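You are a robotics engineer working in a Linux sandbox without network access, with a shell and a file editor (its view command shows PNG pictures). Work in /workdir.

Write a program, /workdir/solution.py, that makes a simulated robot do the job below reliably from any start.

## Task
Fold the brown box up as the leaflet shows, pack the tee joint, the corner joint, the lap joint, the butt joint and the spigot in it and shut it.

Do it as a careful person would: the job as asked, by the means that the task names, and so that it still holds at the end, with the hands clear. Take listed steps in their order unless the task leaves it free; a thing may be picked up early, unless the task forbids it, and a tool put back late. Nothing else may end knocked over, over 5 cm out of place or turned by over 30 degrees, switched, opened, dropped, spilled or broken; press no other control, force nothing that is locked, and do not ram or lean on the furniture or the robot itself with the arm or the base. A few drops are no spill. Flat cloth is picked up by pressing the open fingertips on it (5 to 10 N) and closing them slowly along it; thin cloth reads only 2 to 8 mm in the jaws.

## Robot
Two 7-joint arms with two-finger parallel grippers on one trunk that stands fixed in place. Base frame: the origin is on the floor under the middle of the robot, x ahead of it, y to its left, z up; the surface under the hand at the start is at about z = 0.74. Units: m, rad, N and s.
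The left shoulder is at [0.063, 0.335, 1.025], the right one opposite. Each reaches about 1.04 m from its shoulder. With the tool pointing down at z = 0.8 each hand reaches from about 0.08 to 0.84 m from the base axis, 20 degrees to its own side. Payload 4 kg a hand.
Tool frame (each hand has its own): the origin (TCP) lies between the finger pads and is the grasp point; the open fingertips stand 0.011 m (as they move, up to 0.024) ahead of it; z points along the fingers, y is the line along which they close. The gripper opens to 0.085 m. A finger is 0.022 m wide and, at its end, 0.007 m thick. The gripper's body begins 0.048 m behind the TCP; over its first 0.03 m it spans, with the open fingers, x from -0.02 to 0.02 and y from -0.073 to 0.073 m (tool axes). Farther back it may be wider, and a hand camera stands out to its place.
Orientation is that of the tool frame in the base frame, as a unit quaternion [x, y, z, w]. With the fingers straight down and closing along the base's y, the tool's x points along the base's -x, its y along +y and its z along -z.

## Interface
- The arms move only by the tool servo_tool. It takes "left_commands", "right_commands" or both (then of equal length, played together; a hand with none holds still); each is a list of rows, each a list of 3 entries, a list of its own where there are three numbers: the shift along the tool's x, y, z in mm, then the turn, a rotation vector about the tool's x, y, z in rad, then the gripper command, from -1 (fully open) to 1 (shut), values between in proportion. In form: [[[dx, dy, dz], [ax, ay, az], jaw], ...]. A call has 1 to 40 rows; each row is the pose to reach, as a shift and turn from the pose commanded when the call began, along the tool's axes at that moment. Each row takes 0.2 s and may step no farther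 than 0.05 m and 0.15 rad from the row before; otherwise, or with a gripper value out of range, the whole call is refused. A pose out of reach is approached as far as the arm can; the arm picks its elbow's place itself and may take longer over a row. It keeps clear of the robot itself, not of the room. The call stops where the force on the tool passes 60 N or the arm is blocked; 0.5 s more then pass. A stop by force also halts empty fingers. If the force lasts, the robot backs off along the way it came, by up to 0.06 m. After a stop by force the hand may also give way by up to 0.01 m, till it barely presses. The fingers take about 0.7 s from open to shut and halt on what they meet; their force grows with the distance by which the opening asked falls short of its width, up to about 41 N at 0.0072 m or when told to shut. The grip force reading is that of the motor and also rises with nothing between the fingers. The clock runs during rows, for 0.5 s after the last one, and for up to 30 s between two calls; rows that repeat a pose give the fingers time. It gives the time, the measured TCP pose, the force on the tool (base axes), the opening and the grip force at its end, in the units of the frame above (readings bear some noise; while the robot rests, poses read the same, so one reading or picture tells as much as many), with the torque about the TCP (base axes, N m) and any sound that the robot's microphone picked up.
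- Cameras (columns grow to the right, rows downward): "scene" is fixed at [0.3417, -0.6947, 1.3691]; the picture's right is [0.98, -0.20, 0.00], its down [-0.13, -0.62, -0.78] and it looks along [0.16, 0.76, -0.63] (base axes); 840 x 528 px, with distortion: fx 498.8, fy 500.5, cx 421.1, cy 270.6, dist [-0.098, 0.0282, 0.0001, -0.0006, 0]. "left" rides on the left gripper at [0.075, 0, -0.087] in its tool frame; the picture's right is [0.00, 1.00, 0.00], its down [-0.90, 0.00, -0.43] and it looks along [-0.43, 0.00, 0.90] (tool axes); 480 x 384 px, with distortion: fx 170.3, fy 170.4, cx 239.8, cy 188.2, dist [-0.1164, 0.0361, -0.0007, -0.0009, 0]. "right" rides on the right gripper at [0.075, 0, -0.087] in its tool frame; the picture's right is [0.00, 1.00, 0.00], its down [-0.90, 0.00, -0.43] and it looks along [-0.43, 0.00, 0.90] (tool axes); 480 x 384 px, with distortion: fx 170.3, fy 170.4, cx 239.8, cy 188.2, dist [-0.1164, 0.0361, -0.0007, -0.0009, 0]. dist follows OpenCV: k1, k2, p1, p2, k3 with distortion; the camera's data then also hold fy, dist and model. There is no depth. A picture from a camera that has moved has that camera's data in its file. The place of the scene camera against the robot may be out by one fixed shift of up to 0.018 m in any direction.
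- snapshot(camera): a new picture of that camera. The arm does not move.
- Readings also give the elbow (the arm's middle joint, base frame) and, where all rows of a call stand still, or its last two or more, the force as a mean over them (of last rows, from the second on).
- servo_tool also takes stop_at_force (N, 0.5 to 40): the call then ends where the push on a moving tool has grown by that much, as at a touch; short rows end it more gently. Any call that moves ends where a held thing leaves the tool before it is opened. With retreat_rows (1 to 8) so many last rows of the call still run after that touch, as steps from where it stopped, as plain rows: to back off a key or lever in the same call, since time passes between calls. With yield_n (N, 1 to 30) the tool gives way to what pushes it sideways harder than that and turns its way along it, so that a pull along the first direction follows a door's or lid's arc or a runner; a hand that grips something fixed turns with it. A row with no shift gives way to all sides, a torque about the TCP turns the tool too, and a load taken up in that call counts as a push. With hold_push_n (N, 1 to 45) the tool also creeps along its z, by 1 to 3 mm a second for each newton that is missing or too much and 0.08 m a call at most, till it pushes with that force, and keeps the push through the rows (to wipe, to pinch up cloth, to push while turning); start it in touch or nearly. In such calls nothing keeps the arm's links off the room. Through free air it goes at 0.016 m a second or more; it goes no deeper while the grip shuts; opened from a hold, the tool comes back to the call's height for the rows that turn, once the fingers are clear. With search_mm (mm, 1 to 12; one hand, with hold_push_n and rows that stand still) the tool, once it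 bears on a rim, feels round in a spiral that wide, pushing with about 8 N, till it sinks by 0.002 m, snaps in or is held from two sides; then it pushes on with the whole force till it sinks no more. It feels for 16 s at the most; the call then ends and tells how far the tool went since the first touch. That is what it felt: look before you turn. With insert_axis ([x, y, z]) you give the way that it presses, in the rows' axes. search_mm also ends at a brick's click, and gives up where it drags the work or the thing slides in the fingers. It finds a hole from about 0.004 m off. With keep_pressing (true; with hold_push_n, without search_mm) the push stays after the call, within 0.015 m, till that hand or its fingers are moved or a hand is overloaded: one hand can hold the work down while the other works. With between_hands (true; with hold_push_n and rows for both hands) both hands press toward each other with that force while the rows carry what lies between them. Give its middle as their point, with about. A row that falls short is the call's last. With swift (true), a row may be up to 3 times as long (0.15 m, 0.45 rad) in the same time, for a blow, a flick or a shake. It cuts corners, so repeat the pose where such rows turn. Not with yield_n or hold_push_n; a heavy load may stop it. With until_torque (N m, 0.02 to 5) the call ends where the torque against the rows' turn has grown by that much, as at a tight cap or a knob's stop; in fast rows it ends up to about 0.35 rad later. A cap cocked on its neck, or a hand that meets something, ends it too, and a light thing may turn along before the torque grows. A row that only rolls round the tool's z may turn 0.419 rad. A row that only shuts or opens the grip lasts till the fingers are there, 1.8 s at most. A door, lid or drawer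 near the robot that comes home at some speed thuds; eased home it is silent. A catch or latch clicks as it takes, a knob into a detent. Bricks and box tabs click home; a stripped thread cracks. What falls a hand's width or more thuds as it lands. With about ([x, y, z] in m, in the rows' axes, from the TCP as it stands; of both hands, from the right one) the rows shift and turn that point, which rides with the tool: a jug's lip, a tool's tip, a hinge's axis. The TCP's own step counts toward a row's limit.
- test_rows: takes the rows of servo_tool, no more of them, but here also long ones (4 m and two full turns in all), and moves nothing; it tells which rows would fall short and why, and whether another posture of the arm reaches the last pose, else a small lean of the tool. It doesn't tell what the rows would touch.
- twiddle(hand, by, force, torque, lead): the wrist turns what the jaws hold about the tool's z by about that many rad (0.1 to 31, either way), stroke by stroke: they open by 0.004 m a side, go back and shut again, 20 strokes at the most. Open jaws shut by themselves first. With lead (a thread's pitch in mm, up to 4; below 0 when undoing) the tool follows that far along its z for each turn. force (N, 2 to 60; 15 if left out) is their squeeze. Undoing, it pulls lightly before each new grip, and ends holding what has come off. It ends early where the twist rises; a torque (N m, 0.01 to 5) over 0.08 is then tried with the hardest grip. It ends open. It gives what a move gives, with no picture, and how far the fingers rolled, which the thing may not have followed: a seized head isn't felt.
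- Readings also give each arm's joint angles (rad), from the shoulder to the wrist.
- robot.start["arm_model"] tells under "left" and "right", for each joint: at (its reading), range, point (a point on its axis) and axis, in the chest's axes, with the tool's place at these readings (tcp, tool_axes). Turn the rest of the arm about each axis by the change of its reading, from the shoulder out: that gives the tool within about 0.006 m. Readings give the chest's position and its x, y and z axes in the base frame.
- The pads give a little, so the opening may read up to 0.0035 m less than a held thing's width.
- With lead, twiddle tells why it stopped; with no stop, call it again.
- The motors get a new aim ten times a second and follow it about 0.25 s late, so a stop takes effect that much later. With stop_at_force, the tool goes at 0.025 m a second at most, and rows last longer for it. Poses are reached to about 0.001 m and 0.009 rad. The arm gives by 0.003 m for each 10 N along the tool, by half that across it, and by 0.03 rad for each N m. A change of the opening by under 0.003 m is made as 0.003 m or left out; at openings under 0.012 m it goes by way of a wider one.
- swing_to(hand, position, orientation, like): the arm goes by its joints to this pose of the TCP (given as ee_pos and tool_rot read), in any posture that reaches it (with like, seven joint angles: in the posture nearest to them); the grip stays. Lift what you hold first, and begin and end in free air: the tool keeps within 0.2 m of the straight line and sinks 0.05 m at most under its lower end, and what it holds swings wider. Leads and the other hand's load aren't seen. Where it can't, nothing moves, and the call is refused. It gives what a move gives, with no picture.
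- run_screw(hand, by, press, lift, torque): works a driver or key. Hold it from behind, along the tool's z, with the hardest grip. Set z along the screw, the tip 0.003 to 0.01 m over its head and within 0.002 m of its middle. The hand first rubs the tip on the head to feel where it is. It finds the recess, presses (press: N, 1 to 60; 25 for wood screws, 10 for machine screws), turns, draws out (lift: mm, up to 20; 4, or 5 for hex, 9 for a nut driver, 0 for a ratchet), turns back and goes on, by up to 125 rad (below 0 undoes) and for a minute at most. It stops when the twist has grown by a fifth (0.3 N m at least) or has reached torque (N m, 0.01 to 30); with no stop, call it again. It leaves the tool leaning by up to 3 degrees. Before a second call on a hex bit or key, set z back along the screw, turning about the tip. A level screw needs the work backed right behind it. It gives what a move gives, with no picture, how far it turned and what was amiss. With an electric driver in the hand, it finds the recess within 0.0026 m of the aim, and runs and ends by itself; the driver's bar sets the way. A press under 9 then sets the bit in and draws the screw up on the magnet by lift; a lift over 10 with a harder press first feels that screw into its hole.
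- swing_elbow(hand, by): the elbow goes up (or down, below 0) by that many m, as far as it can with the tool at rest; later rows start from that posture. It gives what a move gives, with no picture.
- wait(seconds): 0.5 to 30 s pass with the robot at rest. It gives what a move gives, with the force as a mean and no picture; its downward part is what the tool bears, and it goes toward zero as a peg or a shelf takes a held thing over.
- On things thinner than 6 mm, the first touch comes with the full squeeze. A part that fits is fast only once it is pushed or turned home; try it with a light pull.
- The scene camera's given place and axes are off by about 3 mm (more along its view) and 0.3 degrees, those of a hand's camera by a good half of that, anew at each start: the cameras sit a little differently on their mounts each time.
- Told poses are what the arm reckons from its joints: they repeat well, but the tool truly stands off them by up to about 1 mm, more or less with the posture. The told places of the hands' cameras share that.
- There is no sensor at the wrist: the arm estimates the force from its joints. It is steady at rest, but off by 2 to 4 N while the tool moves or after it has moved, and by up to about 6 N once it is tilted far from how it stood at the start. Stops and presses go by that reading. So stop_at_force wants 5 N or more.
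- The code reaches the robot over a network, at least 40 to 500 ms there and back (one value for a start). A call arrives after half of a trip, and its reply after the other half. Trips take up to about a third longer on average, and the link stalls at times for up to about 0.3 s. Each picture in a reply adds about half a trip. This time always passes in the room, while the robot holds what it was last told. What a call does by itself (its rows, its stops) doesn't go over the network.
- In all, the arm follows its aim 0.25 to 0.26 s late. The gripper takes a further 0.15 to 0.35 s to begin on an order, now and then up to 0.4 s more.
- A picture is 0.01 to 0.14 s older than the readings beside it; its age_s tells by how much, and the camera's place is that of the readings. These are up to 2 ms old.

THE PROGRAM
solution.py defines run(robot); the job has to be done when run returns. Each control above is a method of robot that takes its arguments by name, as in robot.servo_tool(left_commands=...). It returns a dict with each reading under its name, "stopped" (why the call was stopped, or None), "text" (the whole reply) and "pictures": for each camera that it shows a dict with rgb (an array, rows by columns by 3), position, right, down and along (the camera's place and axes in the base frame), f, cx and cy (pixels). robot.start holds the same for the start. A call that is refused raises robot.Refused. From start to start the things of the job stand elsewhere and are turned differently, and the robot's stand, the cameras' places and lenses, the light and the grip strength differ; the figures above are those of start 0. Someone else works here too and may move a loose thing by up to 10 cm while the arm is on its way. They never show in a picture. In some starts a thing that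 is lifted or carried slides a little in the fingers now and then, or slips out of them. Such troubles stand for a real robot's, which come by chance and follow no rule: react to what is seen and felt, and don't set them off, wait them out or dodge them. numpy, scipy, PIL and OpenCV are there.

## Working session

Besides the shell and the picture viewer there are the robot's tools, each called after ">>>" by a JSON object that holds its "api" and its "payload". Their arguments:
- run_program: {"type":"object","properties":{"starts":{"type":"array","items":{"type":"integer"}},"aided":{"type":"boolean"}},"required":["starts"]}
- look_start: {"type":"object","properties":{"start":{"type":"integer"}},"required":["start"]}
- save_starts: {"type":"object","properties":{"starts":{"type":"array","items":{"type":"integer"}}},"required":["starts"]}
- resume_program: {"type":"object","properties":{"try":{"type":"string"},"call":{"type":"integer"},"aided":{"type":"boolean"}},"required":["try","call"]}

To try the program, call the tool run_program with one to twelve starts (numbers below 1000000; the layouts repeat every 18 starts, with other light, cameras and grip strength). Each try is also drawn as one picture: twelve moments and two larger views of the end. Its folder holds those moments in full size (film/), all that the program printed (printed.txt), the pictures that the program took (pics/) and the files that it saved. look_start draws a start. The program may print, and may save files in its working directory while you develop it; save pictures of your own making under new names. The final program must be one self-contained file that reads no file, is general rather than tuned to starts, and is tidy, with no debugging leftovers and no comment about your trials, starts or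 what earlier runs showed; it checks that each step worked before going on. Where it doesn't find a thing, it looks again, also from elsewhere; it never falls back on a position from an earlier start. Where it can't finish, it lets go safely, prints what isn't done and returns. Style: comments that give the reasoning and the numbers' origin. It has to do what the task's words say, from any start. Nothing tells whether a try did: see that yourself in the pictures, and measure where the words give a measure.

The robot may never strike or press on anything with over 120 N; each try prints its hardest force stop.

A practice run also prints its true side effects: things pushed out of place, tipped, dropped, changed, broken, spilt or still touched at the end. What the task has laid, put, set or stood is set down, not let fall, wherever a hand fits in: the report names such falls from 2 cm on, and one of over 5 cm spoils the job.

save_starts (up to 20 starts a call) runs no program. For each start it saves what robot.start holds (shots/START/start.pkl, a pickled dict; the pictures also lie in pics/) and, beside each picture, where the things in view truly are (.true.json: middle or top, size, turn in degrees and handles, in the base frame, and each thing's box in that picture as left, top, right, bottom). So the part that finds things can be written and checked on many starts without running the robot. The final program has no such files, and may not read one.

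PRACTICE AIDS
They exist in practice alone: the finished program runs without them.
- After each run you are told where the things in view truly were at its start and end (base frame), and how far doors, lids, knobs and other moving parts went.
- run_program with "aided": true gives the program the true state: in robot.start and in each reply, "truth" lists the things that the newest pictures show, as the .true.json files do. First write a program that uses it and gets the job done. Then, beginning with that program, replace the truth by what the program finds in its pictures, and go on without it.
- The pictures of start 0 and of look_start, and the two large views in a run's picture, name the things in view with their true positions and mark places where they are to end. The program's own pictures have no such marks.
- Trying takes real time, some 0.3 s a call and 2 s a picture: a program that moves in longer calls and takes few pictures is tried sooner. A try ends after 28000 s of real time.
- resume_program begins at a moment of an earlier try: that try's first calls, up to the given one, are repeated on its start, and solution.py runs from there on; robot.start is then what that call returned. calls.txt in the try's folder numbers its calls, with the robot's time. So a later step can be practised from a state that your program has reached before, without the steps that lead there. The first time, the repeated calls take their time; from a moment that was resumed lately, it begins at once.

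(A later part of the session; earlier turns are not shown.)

View /tmp/a.png

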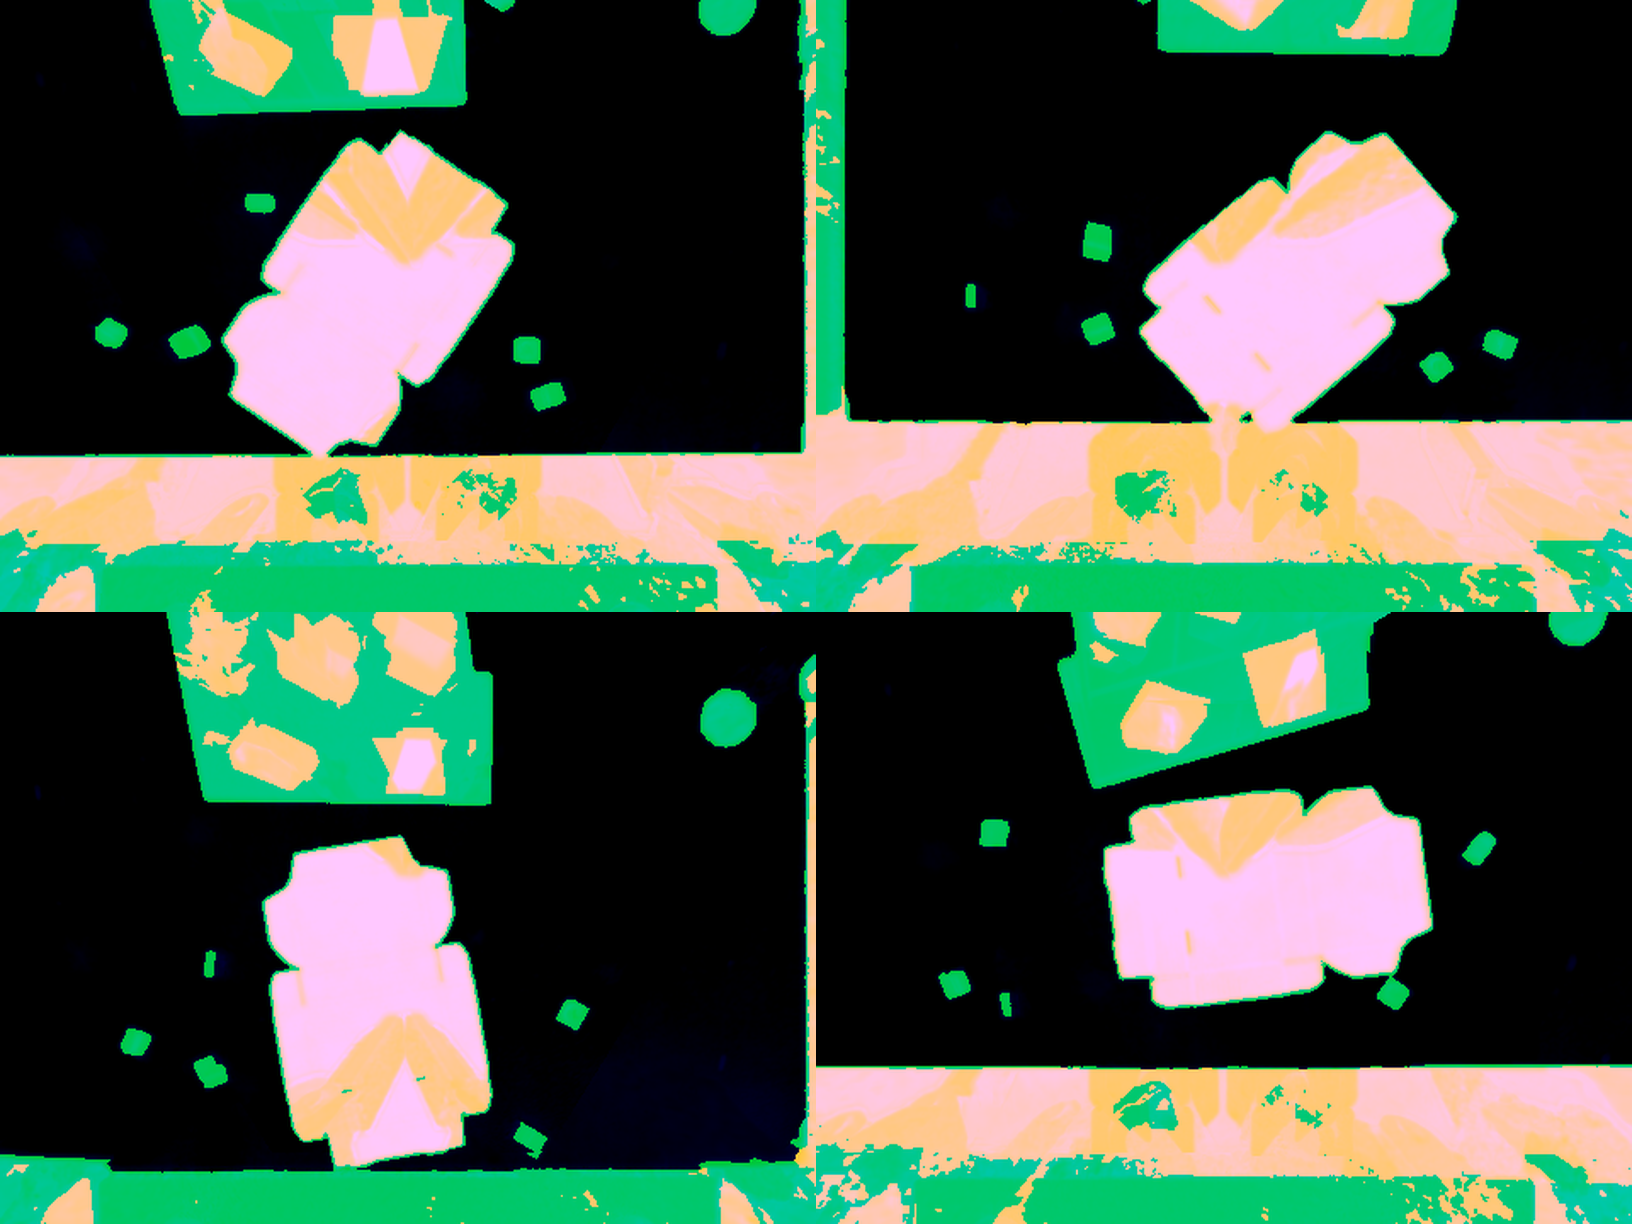

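```bash
cd /workdir; ls; ls src dev; wc -l src/* dev/lib2.py; cat src/a_geometry.py
```

```text
dev
pics
runs
shots
solution.py
src
start0
dev:
e1.py
e10.py
e11.py
e12.py
e13.py
e14.py
e15.py
e16.py
e17.py
e18.py
e19.py
e2.py
e20.py
e21.py
e22.py
e23.py
e24.py
e25.py
e26.py
e27.py
e28.py
e29.py
e3.py
e4.py
e5.py
e6.py
e7.py
e8.py
e9.py
handview.py
lib0.py
lib1.py
lib2.py
mont.py
orthoall.py
poses.json
t1.py
t2.py
t3.py
t4.py
t5.py
tv.py
util.py

src:
a_geometry.py
b_vision.py
  150 src/a_geometry.py
  274 src/b_vision.py
  197 dev/lib2.py
  621 total
"""Fold the brown mailer box, pack the five weld samples in it and shut it.

Lengths are in mm and angles in degrees, except at the robot's interface.

The box frame has its origin on the table under the middle of the box's base; y points to the
lid and x to the right. The blank is first turned so that its lid points away from the robot.
Every fold is then a fixed path in that frame, and the hand cameras find the frame anew
and check the result between the folds.

Creased card springs back: a crease stays elastic up to about 14 degrees, and beyond that it
comes to rest at about 0.6 of the angle at which it was held for some seconds. A panel that
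has to stand by itself is therefore bent to about 160 degrees and held there.
"""
import math

import cv2
import numpy as np
from scipy.optimize import least_squares
from scipy.spatial.transform import Rotation

SIDE = {'right': 1, 'left': -1}          # sign of the box's x on each hand's side
OTHER = {'right': 'left', 'left': 'right'}


class Unfinished(Exception):
    """A step has failed, and trying it again has not helped."""


def sind(angle):
    return math.sin(math.radians(angle))


def cosd(angle):
    return math.cos(math.radians(angle))


def wrap(angle, period=360):
    return (angle + period / 2) % period - period / 2


def turn(x=0.0, y=0.0, z=0.0):
    """The matrix of a rotation vector given in degrees."""
    return Rotation.from_rotvec(np.radians([x, y, z])).as_matrix()


# --------------------------------------------------------------------------------------
# The blank, as measured in rectified pictures of it
# --------------------------------------------------------------------------------------

CARD = 3.0          # thickness; the hinges lie in the middle of the card
HALF_X = 101.6      # middle of the base to the hinges of the sides
HALF_Y = 71.7       # middle of the base to the hinges of the front and back walls
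WALL = 48.0         # height of the walls
EAR_Y = 68.2        # middle of the base to the hinges of the ears
LID_X = 97.0        # middle of the lid to the hinges of its wings
LID = 133.0         # depth of the lid
WING = 40.5         # width of a wing
FLAP = 39.0         # depth of the tuck flap
INNER = 52.0        # top of the front wall to the free edge of the inner wall
TOP = WALL + CARD   # height of the finished box


def make_panels():
    """name: (parent, a point on the hinge, the way from the hinge across the panel, outline)"""
    def both(*half):
        return [*half, *((-x, y) for x, y in reversed(half))]

    top, lid, edge = HALF_Y + WALL, HALF_Y + WALL + LID, HALF_X + WALL
    rim = top + 6.6
    panels = {
        'base': (None, (0, 0), (0, 1), both((HALF_X, -HALF_Y), (HALF_X, HALF_Y))),
        'front': ('base', (0, -HALF_Y), (0, -1), both((HALF_X, -top), (HALF_X, -HALF_Y))),
        'rim': ('front', (0, -top), (0, -1), both((98, -rim), (98, -top))),
        'inner': ('rim', (0, -rim), (0, -1), both((95.5, -top - INNER), (98, -rim))),
        'back': ('base', (0, HALF_Y), (0, 1), both((HALF_X, HALF_Y), (HALF_X, top))),
        'lid': ('back', (0, top), (0, 1), both((LID_X, top), (LID_X, lid))),
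        'flap': ('lid', (0, lid), (0, 1), both((91.5, lid), (80.5, lid + FLAP))),
    }
    for hand, s in SIDE.items():
        def own(*points):
            return [(s * x, y) for x, y in points]

        side = hand + ' side'
        panels[side] = ('base', (s * HALF_X, 0), (s, 0),
                        own((HALF_X, -EAR_Y), (edge, -EAR_Y), (edge, EAR_Y), (HALF_X, EAR_Y)))
        for name, e, end in (('back', 1, 123), ('front', -1, 126.6)):
            panels[f'{hand} {name} ear'] = (side, (0, e * EAR_Y), (0, e), own(
                (104, e * EAR_Y), (148, e * EAR_Y), (148, e * (end - 20)), (138, e * end), (104, e * end)))
        panels[hand + ' wing'] = ('lid', (s * LID_X, 0), (s, 0), own(
            (LID_X, 122), (108, 128), (117, 137), (127, 150), (LID_X + WING, 171),
            (LID_X + WING, 229), (LID_X, 245.5)))
        panels[hand + ' tab'] = ('inner', (0, -rim), (0, -1), own((39, -175), (73, -175), (73, -160), (39, -160)))
    return panels


PANELS = make_panels()


class Frame:
    """An upright frame on the table; heading is the bearing of its y from the robot's x."""

    def __init__(self, x, y, z, heading):
        self.origin = np.array([x, y, z], float)
        self.heading = heading
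        self.axes = turn(z=heading - 90)

    def world(self, points):
        return self.origin + np.asarray(points, float) @ self.axes.T

    def local(self, points):
        return (np.asarray(points, float) - self.origin) @ self.axes

    def pose(self, hand, at, cam=90, lean=(0, 0), gap=0, touch=(0, 0)):
        """The hand's pose that puts a point of the fingertips at `at`.

        cam is the side on which the hand's camera rides: 0 toward y, 90 outward, -90 inward
        and -180 toward -y. lean tips the wrist toward x and y. gap is the opening. touch is
        the offset of the touching point from the middle between the tips, along x and y.
        """
        lean = self.axes[:2, :2] @ lean
        offset = turn(-lean[1], lean[0]) @ self.axes @ [*touch, -tip_ahead(gap)]
        return np.array([*(self.world(at) - offset), self.heading - SIDE[hand] * cam, *lean, gap])


def tip_ahead(gap):
    """How far the fingertips stand ahead of the TCP: they ride on links 57.5 long, which
    gives the 11 (open) to 24 (shut) of the gripper's data."""
    return math.sqrt(57.5 ** 2 - (gap / 2 - 5.7) ** 2) - 33.4


def corners(box, folds):
    """Each panel's corners, on both faces, in the base frame, with the hinges at `folds`."""
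    placed, found = {None: (box.axes, box.origin)}, {}
    for name, (parent, hinge, across, outline) in PANELS.items():
        axes, origin = placed[parent]
        angle = folds.get(name, 0)
        if angle:
            fold, pivot = turn(across[1] * angle, -across[0] * angle), np.array([*hinge, CARD / 2])
            axes, origin = axes @ fold, origin + axes @ (pivot - fold @ pivot)
        placed[name] = axes, origin
        found[name] = origin + np.array([(x, y, z) for z in (0, CARD) for x, y in outline]) @ axes.T
    return found


def lid_point(back, lid, along, off=0.0):
    """Box (y, z) of a point `along` the lid from its hinge and `off` it to the outside."""
    slope = back + lid
    return np.array([HALF_Y + WALL * cosd(back) + along * cosd(slope) + off * sind(slope),
                     CARD / 2 + WALL * sind(back) + along * sind(slope) - off * cosd(slope)])
```

```bash
cd /workdir; cat src/b_vision.py
```

```text
# --------------------------------------------------------------------------------------
# Seeing
# --------------------------------------------------------------------------------------

# On a scale of warmth from the blue table (0) to the brown card (1), bare steel reads about
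# 0.4 and the sheen of the lamps on the table up to 0.25.
IS_TABLE, IS_CARD = 0.25, 0.7


class Camera:
    """What is learnt about one hand camera: its colour cast and the error of its mount."""

    def __init__(self):
        self.table, self.card = None, None      # log(red / blue) of the two
        self.mount = np.zeros(6)                # shift and turn in the camera's own axes


class Picture:
    """A snapshot, freed of lens distortion."""

    def __init__(self, shot, camera):
        self.camera = camera
        self.position = np.array(shot['position'], float) * 1000
        self.axes = np.array([shot['right'], shot['down'], shot['along']], float).T
        self.f, self.middle = shot['f'], np.array([shot['cx'], shot['cy']])
        lens = np.array([[self.f, 0, shot['cx']], [0, shot.get('fy', self.f), shot['cy']], [0, 0, 1]])
        ideal = np.array([[self.f, 0, shot['cx']], [0, self.f, shot['cy']], [0, 0, 1]])
        rgb = np.asarray(shot['rgb'], np.float32)
        maps = cv2.initUndistortRectifyMap(lens, np.array(shot.get('dist', [0.0] * 5), float), None,
                                           ideal, rgb.shape[1::-1], cv2.CV_32FC1)
        rgb = cv2.remap(cv2.GaussianBlur(rgb, (0, 0), 0.6), *maps, cv2.INTER_LINEAR,
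                        borderMode=cv2.BORDER_REPLICATE)
        self.red, self.blue = rgb[..., 0] + 8, rgb[..., 2] + 8      # 8 levels damp the grain in shadows
        self.chroma = np.log(self.red / self.blue)

    def warmth(self):
        return (self.chroma - self.camera.table) / (self.camera.card - self.camera.table)

    def place(self):
        mount = self.camera.mount
        return self.position + self.axes @ mount[:3], self.axes @ turn(*mount[3:])

    def project(self, points):
        """Pixels of points in the base frame; those behind the camera land far outside."""
        position, axes = self.place()
        seen = (points - position) @ axes
        return self.middle + self.f * seen[..., :2] / np.maximum(seen[..., 2:], 5)

    def on_plane(self, pixels, z):
        """Where the rays through pixels meet the level z."""
        position, axes = self.place()
        flat = (np.asarray(pixels, float) - self.middle) / self.f
        rays = np.concatenate([flat, np.ones_like(flat[..., :1])], -1) @ axes.T
        return position + rays * (z - position[2]) / np.minimum(rays[..., 2:], -1e-3)

    def cover(self, solids):
        """The mask of the pixels that convex solids, given by their corners, cover."""
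        mask = np.zeros(self.chroma.shape, np.uint8)
        for points in solids:
            hull = cv2.convexHull(np.round(self.project(points) * 8).astype(np.int32))
            cv2.fillConvexPoly(mask, hull, 1, shift=3)
        return mask


def sample(image, pixels):
    """The image's values at pixels (an array of rows x columns x 2); NaN outside it."""
    pixels = pixels.astype(np.float32)
    return cv2.remap(image.astype(np.float32), pixels[..., 0], pixels[..., 1], cv2.INTER_LINEAR,
                     borderMode=cv2.BORDER_CONSTANT, borderValue=math.nan)


def find_edges(picture, solids, reach):
    """Match the model's outline to steps from card to table, up to `reach` pixels from it.

    A match is: the numbers of the two corners that the outline runs between, the share of
    the way from one to the other, the outward normal, and the pixel of the step. Asking for
    card on one side and table on the other leaves out fingers, samples, floor and shadows.
    """
    ends, shares, normals, pixels, first = [], [], [], [], 0
    position, axes = picture.place()
    for points in solids:
        seen, depth = picture.project(points), (points - position) @ axes[:, 2]
        hull = cv2.convexHull(seen.astype(np.float32), returnPoints=False)[:, 0]
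        for a, b in zip(hull, np.roll(hull, -1)):
            run = seen[b] - seen[a]
            length = np.linalg.norm(run)
            if length < 7 or min(depth[a], depth[b]) < 30:
                continue
            for part in np.arange(3, length - 3, 3) / length:
                ends.append((first + a, first + b))
                shares.append(part * depth[a] / (part * depth[a] + (1 - part) * depth[b]))
                normals.append(np.array([run[1], -run[0]]) / length)
                pixels.append(seen[a] + part * run)
        first += len(points)
    ends, shares = np.array(ends, int).reshape(-1, 2), np.array(shares)
    normals, pixels = np.reshape(normals, (-1, 2)), np.reshape(pixels, (-1, 2))
    if not len(ends):
        return ends, shares, normals, pixels
    offsets = np.arange(-reach - 3, reach + 3.1, 0.5)
    lines = pixels[:, None] + offsets[:, None] * normals[:, None]
    exposed = np.all(sample(picture.cover(solids), lines[:, (offsets >= 2) & (offsets <= 4)]) < 0.5, 1)
    warmth = sample(picture.warmth(), lines)
    # Red less the table's share of blue mixes linearly in a blurred edge, unlike the warmth.
    brown = sample(picture.red - math.exp(picture.camera.table) * picture.blue, lines)
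    fall = np.nan_to_num(brown[:, 3:-7] - brown[:, 7:-3])       # over 2 pixels, 3 from the line's ends
    steps = fall[:, 1:-1] * ((warmth[:, :-12] > IS_CARD) & (warmth[:, 12:] < IS_TABLE + 0.1))
    rows, best = np.arange(len(ends)), steps.argmax(1)
    before, peak, after = (fall[rows, best + k] for k in range(3))
    good = exposed & (steps[rows, best] > 8) & (peak >= before) & (peak > after)
    fine = 0.25 * (before - after) / np.minimum(before - 2 * peak + after, -1e-6)
    pixels = pixels + (offsets[best + 6] + fine)[:, None] * normals
    return ends[good], shares[good], normals[good], pixels[good]


def fit_box(pictures, box, folds, free=(), calibrate=False, reaches=(8, 4, 2)):
    """Fit the box's place, and the hinges named in `free`, to its outline in the pictures.

    With calibrate the cameras' mounts are fitted too, which takes views from all round.
    Returns the frame, the hinge angles and the number of outline points that agree.
    """
    cameras = list({id(p.camera): p.camera for p in pictures}.values()) if calibrate else []
    start = np.array([*box.origin[:2], box.heading, *(folds.get(name, 0) for name in free), *[0] * 6 * len(cameras)])
    # Loose priors keep what no edge shows where it was; the mounts' are the cameras' stated errors.
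    spread = np.array([30, 30, 10, *[15] * len(free), *([1, 1, 1, 0.1, 0.1, 0.1] * len(cameras))])

    def model(values):
        for camera, mount in zip(cameras, values[3 + len(free):].reshape(-1, 6)):
            camera.mount = mount
        return Frame(*values[:2], box.origin[2], values[2]), {**folds, **dict(zip(free, values[3:]))}

    def misses(values):
        points = np.vstack(list(corners(*model(values)).values()))
        across = [((p.project(points[ends[:, 0]] + shares[:, None] * np.diff(points[ends], axis=1)[:, 0])
                    - pixels) * normals).sum(1) for p, (ends, shares, normals, pixels) in zip(pictures, edges)]
        return np.concatenate([*across, (values - start) / spread])

    values = start
    for reach in reaches:
        solids = list(corners(*model(values)).values())
        edges = [find_edges(p, solids, reach) for p in pictures]
        values = least_squares(misses, values, loss='soft_l1', f_scale=reach / 4, x_scale=spread, max_nfev=20).x
    agree = int((abs(misses(values)[:-len(values)]) < 1).sum())
    return *model(values), agree


def hinge_angle(pictures, box, folds, name, angles):
    """Of these angles for one hinge, the one at which the model covers card and spares table."""
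    votes = []
    for p in pictures:
        warmth = p.warmth()
        votes.append(0.5 * (warmth > IS_CARD) - (warmth < IS_TABLE))    # the floor can pass for card

    def score(angle):
        solids = corners(box, {**folds, name: angle}).values()
        return sum((p.cover(solids) * vote).sum() for p, vote in zip(pictures, votes))

    return max(angles, key=score)


class Plan:
    """The table from above, put together from several pictures."""

    CELL = 2.5
    XS, YS = np.arange(100, 1000, CELL), np.arange(-600, 600, CELL)     # all that the hands reach

    def __init__(self, pictures, z):
        self.z = z
        self.points = np.stack([*np.meshgrid(self.XS, self.YS, indexing='ij'),
                                np.full((len(self.XS), len(self.YS)), z + CARD)], -1)
        pixels = [p.project(self.points) for p in pictures]
        self.learn_colours(pictures, pixels)
        views = np.array([sample(p.warmth(), at) for p, at in zip(pictures, pixels)])
        # Fingers, sheen and tall things only hide the table, each in a few views: so a cell
        # is bare table if any view shows it so.
        self.coldest = np.where(np.isnan(views), 2, views).min(0)
        self.table = self.coldest < IS_TABLE - 0.05
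        self.card = ~self.table & ((views > IS_CARD).sum(0) >= 0.4 * np.maximum((views < 9).sum(0), 1))

    def learn_colours(self, pictures, pixels):
        """In front of the robot the commonest cold colour is the table, and the warm one the card."""
        near = (abs(self.points[..., 0] - 550) < 170) & (abs(self.points[..., 1]) < 400)
        for camera in {p.camera for p in pictures if p.camera.table is None}:
            seen = np.concatenate([sample(p.chroma, at)[near] for p, at in zip(pictures, pixels) if p.camera is camera])
            seen = seen[~np.isnan(seen)]
            middle = np.percentile(seen, [5, 95]).mean()
            camera.table = np.percentile(seen[seen < middle], 35)       # under the sheen
            camera.card = np.median(seen[seen > middle + 0.15])

    def cells(self, points):
        """(column, row) of points in the base frame."""
        return ((np.asarray(points)[..., :2] - [self.XS[0], self.YS[0]]) / self.CELL)[..., ::-1]

    def footprint(self, box, folds):
        mask = np.zeros(self.table.shape, np.uint8)
        for points in corners(box, folds).values():
            cv2.fillConvexPoly(mask, cv2.convexHull(np.round(self.cells(points)).astype(np.int32)), 1)
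        return mask

    def find_box(self, folds):
        """Try the box's outline at every place and heading: card inside it, table around it."""
        pad, half, best = 90, 130, (-1, None)       # in cells: the lid ends 292 mm from the origin
        card, table = (cv2.copyMakeBorder(m.astype(np.float32), *[pad] * 4, cv2.BORDER_CONSTANT)
                       for m in (self.card, self.table))
        for heading in range(-180, 180, 4):
            middle = Frame(self.XS[half], self.YS[half], self.z, heading)
            inside = self.footprint(middle, folds)[:2 * half + 1, :2 * half + 1]
            around = cv2.dilate(inside, np.ones((13, 13), np.uint8)) - inside
            score = (cv2.matchTemplate(card, np.float32(inside / inside.sum()), cv2.TM_CCORR)
                     + cv2.matchTemplate(table, np.float32(around / around.sum()), cv2.TM_CCORR))
            _, top, _, (column, row) = cv2.minMaxLoc(score)
            if top > best[0]:
                best = top, Frame(self.XS[row + half - pad], self.YS[column + half - pad], self.z, heading)
        return best[1] if best[0] > 1.4 else None       # 2 is a perfect match, bare floor gives 1

    def find_samples(self, box, folds):
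        """The middles of the sample-sized patches that are neither table nor card."""
        own = self.footprint(box, folds)
        steel = ~self.table & (cv2.dilate(np.uint8(self.card), np.ones((3, 3))) == 0)
        count, labels = cv2.connectedComponents(cv2.morphologyEx(np.uint8(steel), cv2.MORPH_OPEN, disc(5)))
        found = []
        for patch in (np.uint8(labels == k) for k in range(1, count)):
            around = cv2.dilate(patch, disc(11)) > cv2.dilate(patch, disc(5))
            area, middle = patch.sum() * self.CELL ** 2, self.points[patch > 0].mean(0)[:2]
            # Footprints run from 40 x 20 (fallen over) to 40 x 48; two may touch.
            if 500 < area < 4500 and (self.table | (own > 0))[around].mean() > 0.6 and middle[0] < 850:
                found.append(middle)
        return found


def disc(size):
    return cv2.getStructuringElement(cv2.MORPH_ELLIPSE, (size, size))


class Sample:
    """A weld sample as it lies. Its seam runs along the x of `frame` and is `width` long."""

    def __init__(self, frame, width, length, tube):
        self.frame, self.width, self.length, self.tube = frame, width, length, tube


class Patch:
    """A square of one picture, rectified to 1 mm at the height of the samples' plates."""

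    def __init__(self, picture, frame, half):
        self.frame, self.half = frame, half
        x, y = np.meshgrid(*[np.arange(-half, half + 1.0)] * 2)
        pixels = picture.project(frame.world(np.stack([x, y, np.full_like(x, 8)], -1)))
        warmth = cv2.GaussianBlur(np.nan_to_num(sample(picture.warmth(), pixels)), (0, 0), 1)
        self.light = np.nan_to_num(sample(np.log(picture.red + picture.blue), pixels))
        # Weld beads are as warm as card but narrower, and card's blurred rim passes for steel.
        card = cv2.morphologyEx(np.uint8(warmth > IS_CARD), cv2.MORPH_OPEN, disc(11))
        sheen = np.minimum(cv2.GaussianBlur(cv2.morphologyEx(warmth, cv2.MORPH_OPEN, np.ones((47, 47))), (0, 0), 8), 0.2)
        steel = (warmth > (sheen + 0.42) / 2) & (card == 0)
        self.steel = cv2.morphologyEx(np.uint8(steel), cv2.MORPH_OPEN, disc(13))

    def samples(self):
        """Those that lie wholly in the square, nearest to its middle first."""
        found = []
        for outline in cv2.findContours(self.steel, cv2.RETR_EXTERNAL, cv2.CHAIN_APPROX_NONE)[0]:
            middle, sizes, angle = cv2.minAreaRect(outline)
            if outline.min() == 0 or outline.max() == 2 * self.half or cv2.contourArea(outline) < 450:
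                continue
            # The seam shows as lines along one side of the rectangle; the spigot's is a ring.
            upright = cv2.warpAffine(self.light, cv2.getRotationMatrix2D(middle, angle, 1), self.light.shape)
            inside = cv2.getRectSubPix(upright, tuple(max(int(size) - 10, 5) for size in sizes), middle)
            along, across = (np.abs(np.gradient(inside, axis=axis)).mean() for axis in (1, 0))
            if along > across:
                along, across, sizes, angle = across, along, sizes[::-1], angle + 90
            x, y, _ = self.frame.world([*(np.array(middle) - self.half), 0])
            frame = Frame(x, y, self.frame.origin[2], self.frame.heading + angle)
            found.append(Sample(frame, *sizes, tube=across < 1.3 * along and min(sizes) > 33))
            found[-1].ratio = across / along
        return sorted(found, key=lambda s: np.linalg.norm(s.frame.origin - self.frame.origin))
```

```bash
cd /workdir; cat dev/lib2.py
```

```text
import math, time
import numpy as np, cv2
from scipy.spatial.transform import Rotation as Rot
np.set_printoptions(suppress=True, precision=1, linewidth=200)
SIDE={'right':1,'left':-1}; OTHER={'right':'left','left':'right'}
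def sind(a): return math.sin(math.radians(a))
def cosd(a): return math.cos(math.radians(a))
def rotv(v): return Rot.from_rotvec(v).as_matrix()
def rz(deg): return rotv([0,0,math.radians(deg)])
def tip_ahead(w):
    y=37-(85.4-w)/2
    return math.sqrt(57.5**2-y*y)-33.4
def jaw_for(w): return float(np.clip(1-2*w/85,-1,1))
def axes(q): return rotv(np.radians([-q[5],q[4],0]))@rz(q[3])@np.diag([1.,-1,-1])
class Frame:
    def __init__(s,x,y,heading,z=740.):
        s.o=np.array([x,y,z],float); s.heading=heading; s.R=rz(heading-90)
    def world(s,p): return s.o+np.asarray(p,float)@s.R.T
    def local(s,p): return (np.asarray(p,float)-s.o)@s.R
    def pose(s,hand,at,cam=90,lean=(0,0),w=0,touch=(0,0)):
        """touch: offset of the point `at` from the middle of the tips, along box x,y"""
        q=np.array([0,0,0,s.heading-SIDE[hand]*cam,*(s.R[:2,:2]@lean),w],float)
        tilt=rotv(np.radians([-q[5],q[4],0]))
        q[:3]=s.world(at)-tilt@s.R@[touch[0],touch[1],-tip_ahead(w)]
        return q
class Rig:
    def __init__(s,robot):
        s.r=robot; s.last=robot.start; s.cmd={}; s.shot={}; s.T={}
        if 'left_ee_pos' not in s.last: s.last=robot.wait(seconds=0.5)
        for h in SIDE:
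            s.cmd[h]=np.array([0,0,0,SIDE[h]*38,0,0,s.last[h+'_gripper_width']*1000])
            s.cmd[h]=s.meas(h)
            if s.cmd[h][6]<1: s.cmd[h][6]=0
    def meas(s,h):
        R=Rot.from_quat(s.last[h+'_tool_rot']).as_matrix()
        up=-R[:,2]; t=math.degrees(math.acos(min(1,up[2]))); lean=up[:2]*t/max(1e-9,math.hypot(*up[:2]))
        x=rotv(np.radians([-lean[1],lean[0],0])).T@R[:,0]
        yaw=math.degrees(math.atan2(x[1],x[0])); yaw+=360*round((s.cmd[h][3]-yaw)/360)
        return np.array([*(np.array(s.last[h+'_ee_pos'])*1000),yaw,*lean,s.cmd[h][6]])
    def force(s,h): return np.array(s.last[h+'_contact_force'])
    def width(s,h): return s.last[h+'_gripper_width']*1000
    def dense(s,h,way,step):
        q0=s.cmd[h]; out=[]
        for q in way:
            d=q-q0
            n=max(1,math.ceil(np.linalg.norm(d[:3])/step-1e-6),math.ceil(np.linalg.norm(d[3:6])/8.0-1e-6))
            for k in range(1,n+1): out.append(np.r_[(q0+d*k/n)[:6],q[6]])
            q0=q
        return out
    def go(s,ways,step=45,**kw):
        ways={h:s.dense(h,w,step) for h,w in ways.items()}
        n=max(map(len,ways.values()))
        for w in ways.values(): w+= [w[-1]]*(n-len(w))
        i=0
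        while i<n:
            args={}
            for h,way in ways.items():
                q0=s.cmd[h]; R0=axes(q0)
                args[h+'_commands']=[[(R0.T@(q-q0)[:3]).tolist(),Rot.from_matrix(R0.T@axes(q)).as_rotvec().tolist(),jaw_for(q[6])] for q in way[i:i+40]]
            s.last=s.r.servo_tool(**args,**kw)
            extra={k for k in s.last if k not in KNOWN and not k.startswith('stopped') and 'mean' not in k and k!='stops so far'}
            if extra: print('EXTRA',{k:s.last[k] for k in extra})
            for line in s.last['text'].splitlines():
                if any(k in line for k in ('sound','click','hear','thud')): print('TEXT',line[:200])
            for h,way in ways.items():
                s.cmd[h]=way[i:i+40][-1]
                if s.last['stopped'] or any(k.startswith(h+' hand out of reach') for k in s.last): s.cmd[h]=s.meas(h)
            if s.last['stopped']:
                print('STOP',s.last['stopped'][:80])
                if 'held thing' in s.last['stopped']:
                    k=i+int(s.last['stopped'].split()[3])
                    if k<n: return s.go({h:w[k:] for h,w in ways.items()},50,**kw)
                break
            i+=40
        return s.last
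    def swing(s,h,q,like):
        s.last=s.r.swing_to(hand=h,position=(q[:3]/1000).tolist(),orientation=Rot.from_matrix(axes(q)).as_quat().tolist(),like=like)
        s.cmd[h]=np.r_[q[:6],s.cmd[h][6]]
    def sync(s,h):
        s.cmd[h]=s.meas(h)
    def wait(s,t): s.last=s.r.wait(seconds=t)
    def snap(s,c):
        s.shot=s.r.snapshot(camera=c); return s.shot['pictures'][c]
    def truth(s,tag='',*cams):
        T={}
        for c in cams or ('scene',):
            s.snap(c); T.update({t['name']:t for t in s.shot.get('truth',[])})
        s.T.update(T); b=T.get('brown box',{})
        print(tag,'t=%.0f'%s.last['time_s'],b.get('centre'),b.get('yaw'),b.get('tilt') or '',' '.join(('%s=%.1f' if 'wall' in n else '%s=%.0f')%(''.join(x[0] if x not in('flap','wing','lid') else x for x in n[10:].split()),t['now']) for n,t in T.items() if abs(t.get('now',0))>0.9))
    def tell(s,h,tag='',B=None,j=False):
        d=s.meas(h)-s.cmd[h]; R=B.R if B else np.eye(3)
        print(tag,h[0],'err',d[:3]@R,'F',s.force(h)@R,'w %.1f g %.0f'%(s.width(h),s.last[h+'_grasp_force']),np.array(s.last[h+'_joint angles']) if j else '')
KNOWN={'stopped','text','time_s','truth','pictures','chest position','chest axes'}|{h+k for h in SIDE for k in ('_ee_pos','_tool_rot','_contact_force','_ft_torque','_gripper_width','_grasp_force','_joint angles','_elbow'," joints allow a turn about the tool's z of")}
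def up(q,z):
    q=q.copy(); q[2]=max(q[2],740+z); return q
def down(q,d):
    q=q.copy(); q[2]-=d; return q
def jaw(q,w):
    q=q.copy(); q[6]=w; return q
def travel(g,goals,z=110):
    g.go({h:[up(g.cmd[h],z),up(q,z),q] for h,q in goals.items()})
def holder(B,h,at,lean=18,z=3):
    s=SIDE[h]
    return B.pose(h,(*at,z),90,(s*lean,0),0,(s*11,0))
def home(g):
    for h in SIDE:
        s=SIDE[h]
        g.swing(h,np.array([430,-s*220,1000,s*90,0,0,0.]),[-0.2,0.55,-0.85,1.5,0.42,1.3,0.9])
def pick_place(g,h,p,yaw,to,width=40):
    s=SIDE[h]
    yaw=(yaw+90)%180-90+0
    P=lambda xy,z,w:np.array([*xy,740+z+tip_ahead(width),yaw,0,0,w],float)
    travel(g,{h:P(p,70,70)},z=120); g.snap(h)
    g.go({h:[P(p,15,62),P(p,2,62)]},step=25)
    g.go({h:[P(p,2,0)]}); g.tell(h,'grip')
    g.go({h:[P(p,50,0),P(to,50,0),P(to,10,0),P(to,2,0)]}); g.tell(h,'set')
    g.go({h:[P(to,2,60)]})
    g.go({h:[P(to,100,60)]})
def clamp_move(g,B,B2):
    def Q(F,h,x,z): return F.pose(h,(SIDE[h]*x,0,z),-90,touch=(-SIDE[h]*11,0))
    travel(g,{h:Q(B,h,158,8) for h in SIDE})
    g.go({h:[Q(B,h,158,-1.5),Q(B,h,145.5,-1.5)] for h in SIDE},step=6)
    for h in SIDE: g.tell(h,'clamp',B,True)
    n=int(max(np.linalg.norm(B2.o-B.o)/12,abs(B2.heading-B.heading)/3))+1
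    Fs=[Frame(*(B.o+(B2.o-B.o)*k/n)[:2],B.heading+(B2.heading-B.heading)*k/n) for k in range(1,n+1)]
    g.go({h:[Q(F,h,145.5,-1.5) for F in Fs] for h in SIDE})
    for h in SIDE: g.tell(h,'moved',B2)
    g.go({h:[Q(B2,h,149,-0.5),Q(B2,h,156,1),Q(B2,h,160,100)] for h in SIDE})
class Panel:
    def __init__(s,B,h,hinge,u,L,cam,w=40,lean=8):
        s.B,s.h,s.hinge,s.u,s.L,s.cam,s.w,s.lean=B,h,np.array(hinge,float),np.array(u,float),L,cam,w,lean
    def at(s,x,z,shift=(0,0)):
        return s.B.pose(s.h,(*(s.hinge+s.u*x+shift),z),s.cam,s.u*s.lean,s.w,s.u*s.w/2)
    def arc(s,r,a,shift=(0,0)):
        return s.at(r*cosd(a)+1.5*sind(a),1.5+r*sind(a)-1.5*cosd(a),shift)
def pressed(h,q,depth,bias=0):
    away=q[:2]-[63,-SIDE[h]*335]; q=down(q,depth); q[:2]+=bias-0.4*depth*away/np.linalg.norm(away); return q
def lift(g,P,hold,inter=15,zmax=24,press=17,z=110):
    h=P.h; o=OTHER[h]; L=P.L
    travel(g,{o:down(hold,-8),h:P.at(L+8,8)},z)
    g.go({o:[hold,pressed(o,hold,press,P.B.R[:2,:2]@P.u*4)],h:[P.at(L+7,3),P.at(L+6,-1.5),P.at(L-inter,-1.5)]},step=6); g.tell(h,'push',P.B)
    g.go({h:[P.at(math.sqrt(L*L-z*z)-inter,z) for z in np.arange(0.5,zmax+1,2.4)]}); g.tell(h,'lifted',P.B); g.tell(o,'hold',P.B)
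def retake(P,zmax=24,inter=9):
    L=P.L
    return [P.at(L-8,zmax-4),P.at(L+2,zmax-8),P.at(L+3,1.5),P.at(L-inter/2,1.5),P.at(L-inter,1.5)]
def side(g,B,h,top=162,dwell=12):
    s=SIDE[h]; o=OTHER[h]
    P=Panel(B,h,(s*101.6,0),(s,0),48,0)
    lift(g,P,holder(B,o,(-s*50,0)))
    g.go({h:retake(P)+[P.arc(39,a) for a in range(7,50,7)]+[P.arc(39,a) for a in range(60,top,13)]+[P.arc(39,top)]}); g.tell(h,top,B)
    g.wait(dwell)
    g.go({h:[P.arc(40,a) for a in range(top-20,79,-20)]+[P.arc(42,65),P.arc(70,65)]})
    g.truth('rest',h)
def ear(g,B,h,e):
    s=SIDE[h]
    E=lambda x,y,z=9: B.pose(h,(s*x,e*y,z),90)
    travel(g,{h:E(148,110)},z=75)
    g.go({h:[E(120,111),E(100,112),E(82,111),E(68,104),E(57,90),E(52,72),E(54,54),E(62,40),E(73,32),E(84,29),E(84,29)]},step=20); g.tell(h,'ear',B)
    g.go({h:[E(70,32),E(55,38,30),E(50,40,70)]})
def ears(g,B):
    for h in ('left','right'):
        if h=='right':
            hold=holder(B,'left',(-30,0))
            travel(g,{'left':down(hold,-8),'right':B.pose('right',(150,-110,90))},z=75); g.go({'left':[down(hold,9)]},step=6)
        for e in (-1,1): ear(g,B,h,e)
def nudge(g,B):
    N=lambda h,x,z=25: B.pose(h,(SIDE[h]*x,0,z),90,touch=(-SIDE[h]*11,0))
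    travel(g,{h:N(h,125) for h in SIDE},z=75)
    g.go({h:[N(h,110),N(h,101),N(h,101),N(h,112)] for h in SIDE},step=8)
def front_up(g,B,x=10):
    h='right'
    P=Panel(B,h,(x,-71.7),(0,-1),99.5,90)
    lift(g,P,holder(B,'left',(-20,35))+np.r_[B.R@[0,-5,0],0,0,0,0],inter=10,zmax=55,press=16,z=80)
    g.go({h:[P.at(88,48),P.at(102,36),P.at(103,4),P.at(93,4)]+[P.arc(92,a) for a in range(6,91,7)]}); g.tell(h,'up',B)
def kink(g,B,x=12):
    h='right'
    O=lambda z,w: B.pose(h,(x,-73.2,z),90,(0,0),w,(0,-w/2))
    def G(al,ga,w=0,d=21):
        q=B.pose(h,(x,-71.7-48*cosd(al)-d*cosd(ga),1.5+48*sind(al)+d*sind(ga)),90,(0,ga-90),3 if w==0 else w); q[6]=w; return q
    g.go({h:[O(88,34),O(82,26),O(76,18),O(71,10),O(70.5,6),G(90,90),G(90,90),G(90,90)]}); g.tell(h,'pinched',B)
    g.go({h:[G(90-82*k/12,90+25*k/12) for k in range(1,13)]}); g.tell(h,'swing',B); g.truth('swung',h)
    g.go({h:[G(20,105),G(30,95),G(35,90),G(35,90,40),G(35,90,40),G(35,90,40,60)]}); g.truth('let go',h)
def roll(g,B):
    h='right'; o='left'
    Q=lambda y,z,l=0: B.pose(h,(52,y,z),90,(6,l))
    g.go({h:[Q(-140,110),Q(-140,55)]})
    g.go({h:[Q(-115,62),Q(-100,70),Q(-82,74),Q(-66,73),Q(-50,66),Q(-40,56),Q(-36,46)]},step=12); g.tell(h,'horiz',B); g.truth('horiz',h)
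    if g.force(h)[2]>35 or g.last['stopped']: return
    def S(yp,z,w): return B.pose(o,(-56,yp,z),90,(0,0),w,(0,-w/2))
    g.go({o:[up(g.cmd[o],95),S(-96,72,85),S(-96,50,85),S(-96,20,85),S(-80,20,85),S(-73.5,20,85)]},step=25); g.tell(o,'straddle',B); g.truth('straddle',o)
    g.go({h:[Q(-37,38,4),Q(-41,30,8),Q(-47,24,12),Q(-52,20,15)]},step=6); g.tell(h,'down',B); g.tell(o,'back',B); g.truth('down',o,h)
    if g.force(h)[2]>45 or g.last['stopped']: return
    g.go({o:[S(-73.5,20,w) for w in (70,55,42,32,24,18,14,14)]},step=8); g.tell(o,'14',B); g.truth('14',o)
    g.go({o:[B.pose(o,(-56,-68.4,20),90)]*5}); g.tell(o,'shut',B); g.truth('shut',o)
    g.go({h:[Q(-35,30,10),Q(-35,62),Q(-67,62),Q(-67,54),Q(-67,40)]},step=10); g.tell(h,'top',B); g.truth('top',o)
    g.go({h:[Q(-67,100)],o:[B.pose(o,(-56,-68.4,20),90,w=30)]*4}); g.truth('free','left')
    if g.width(o)>28: g.go({o:[B.pose(o,(-56,-68.4,100),90,w=30)]})
```

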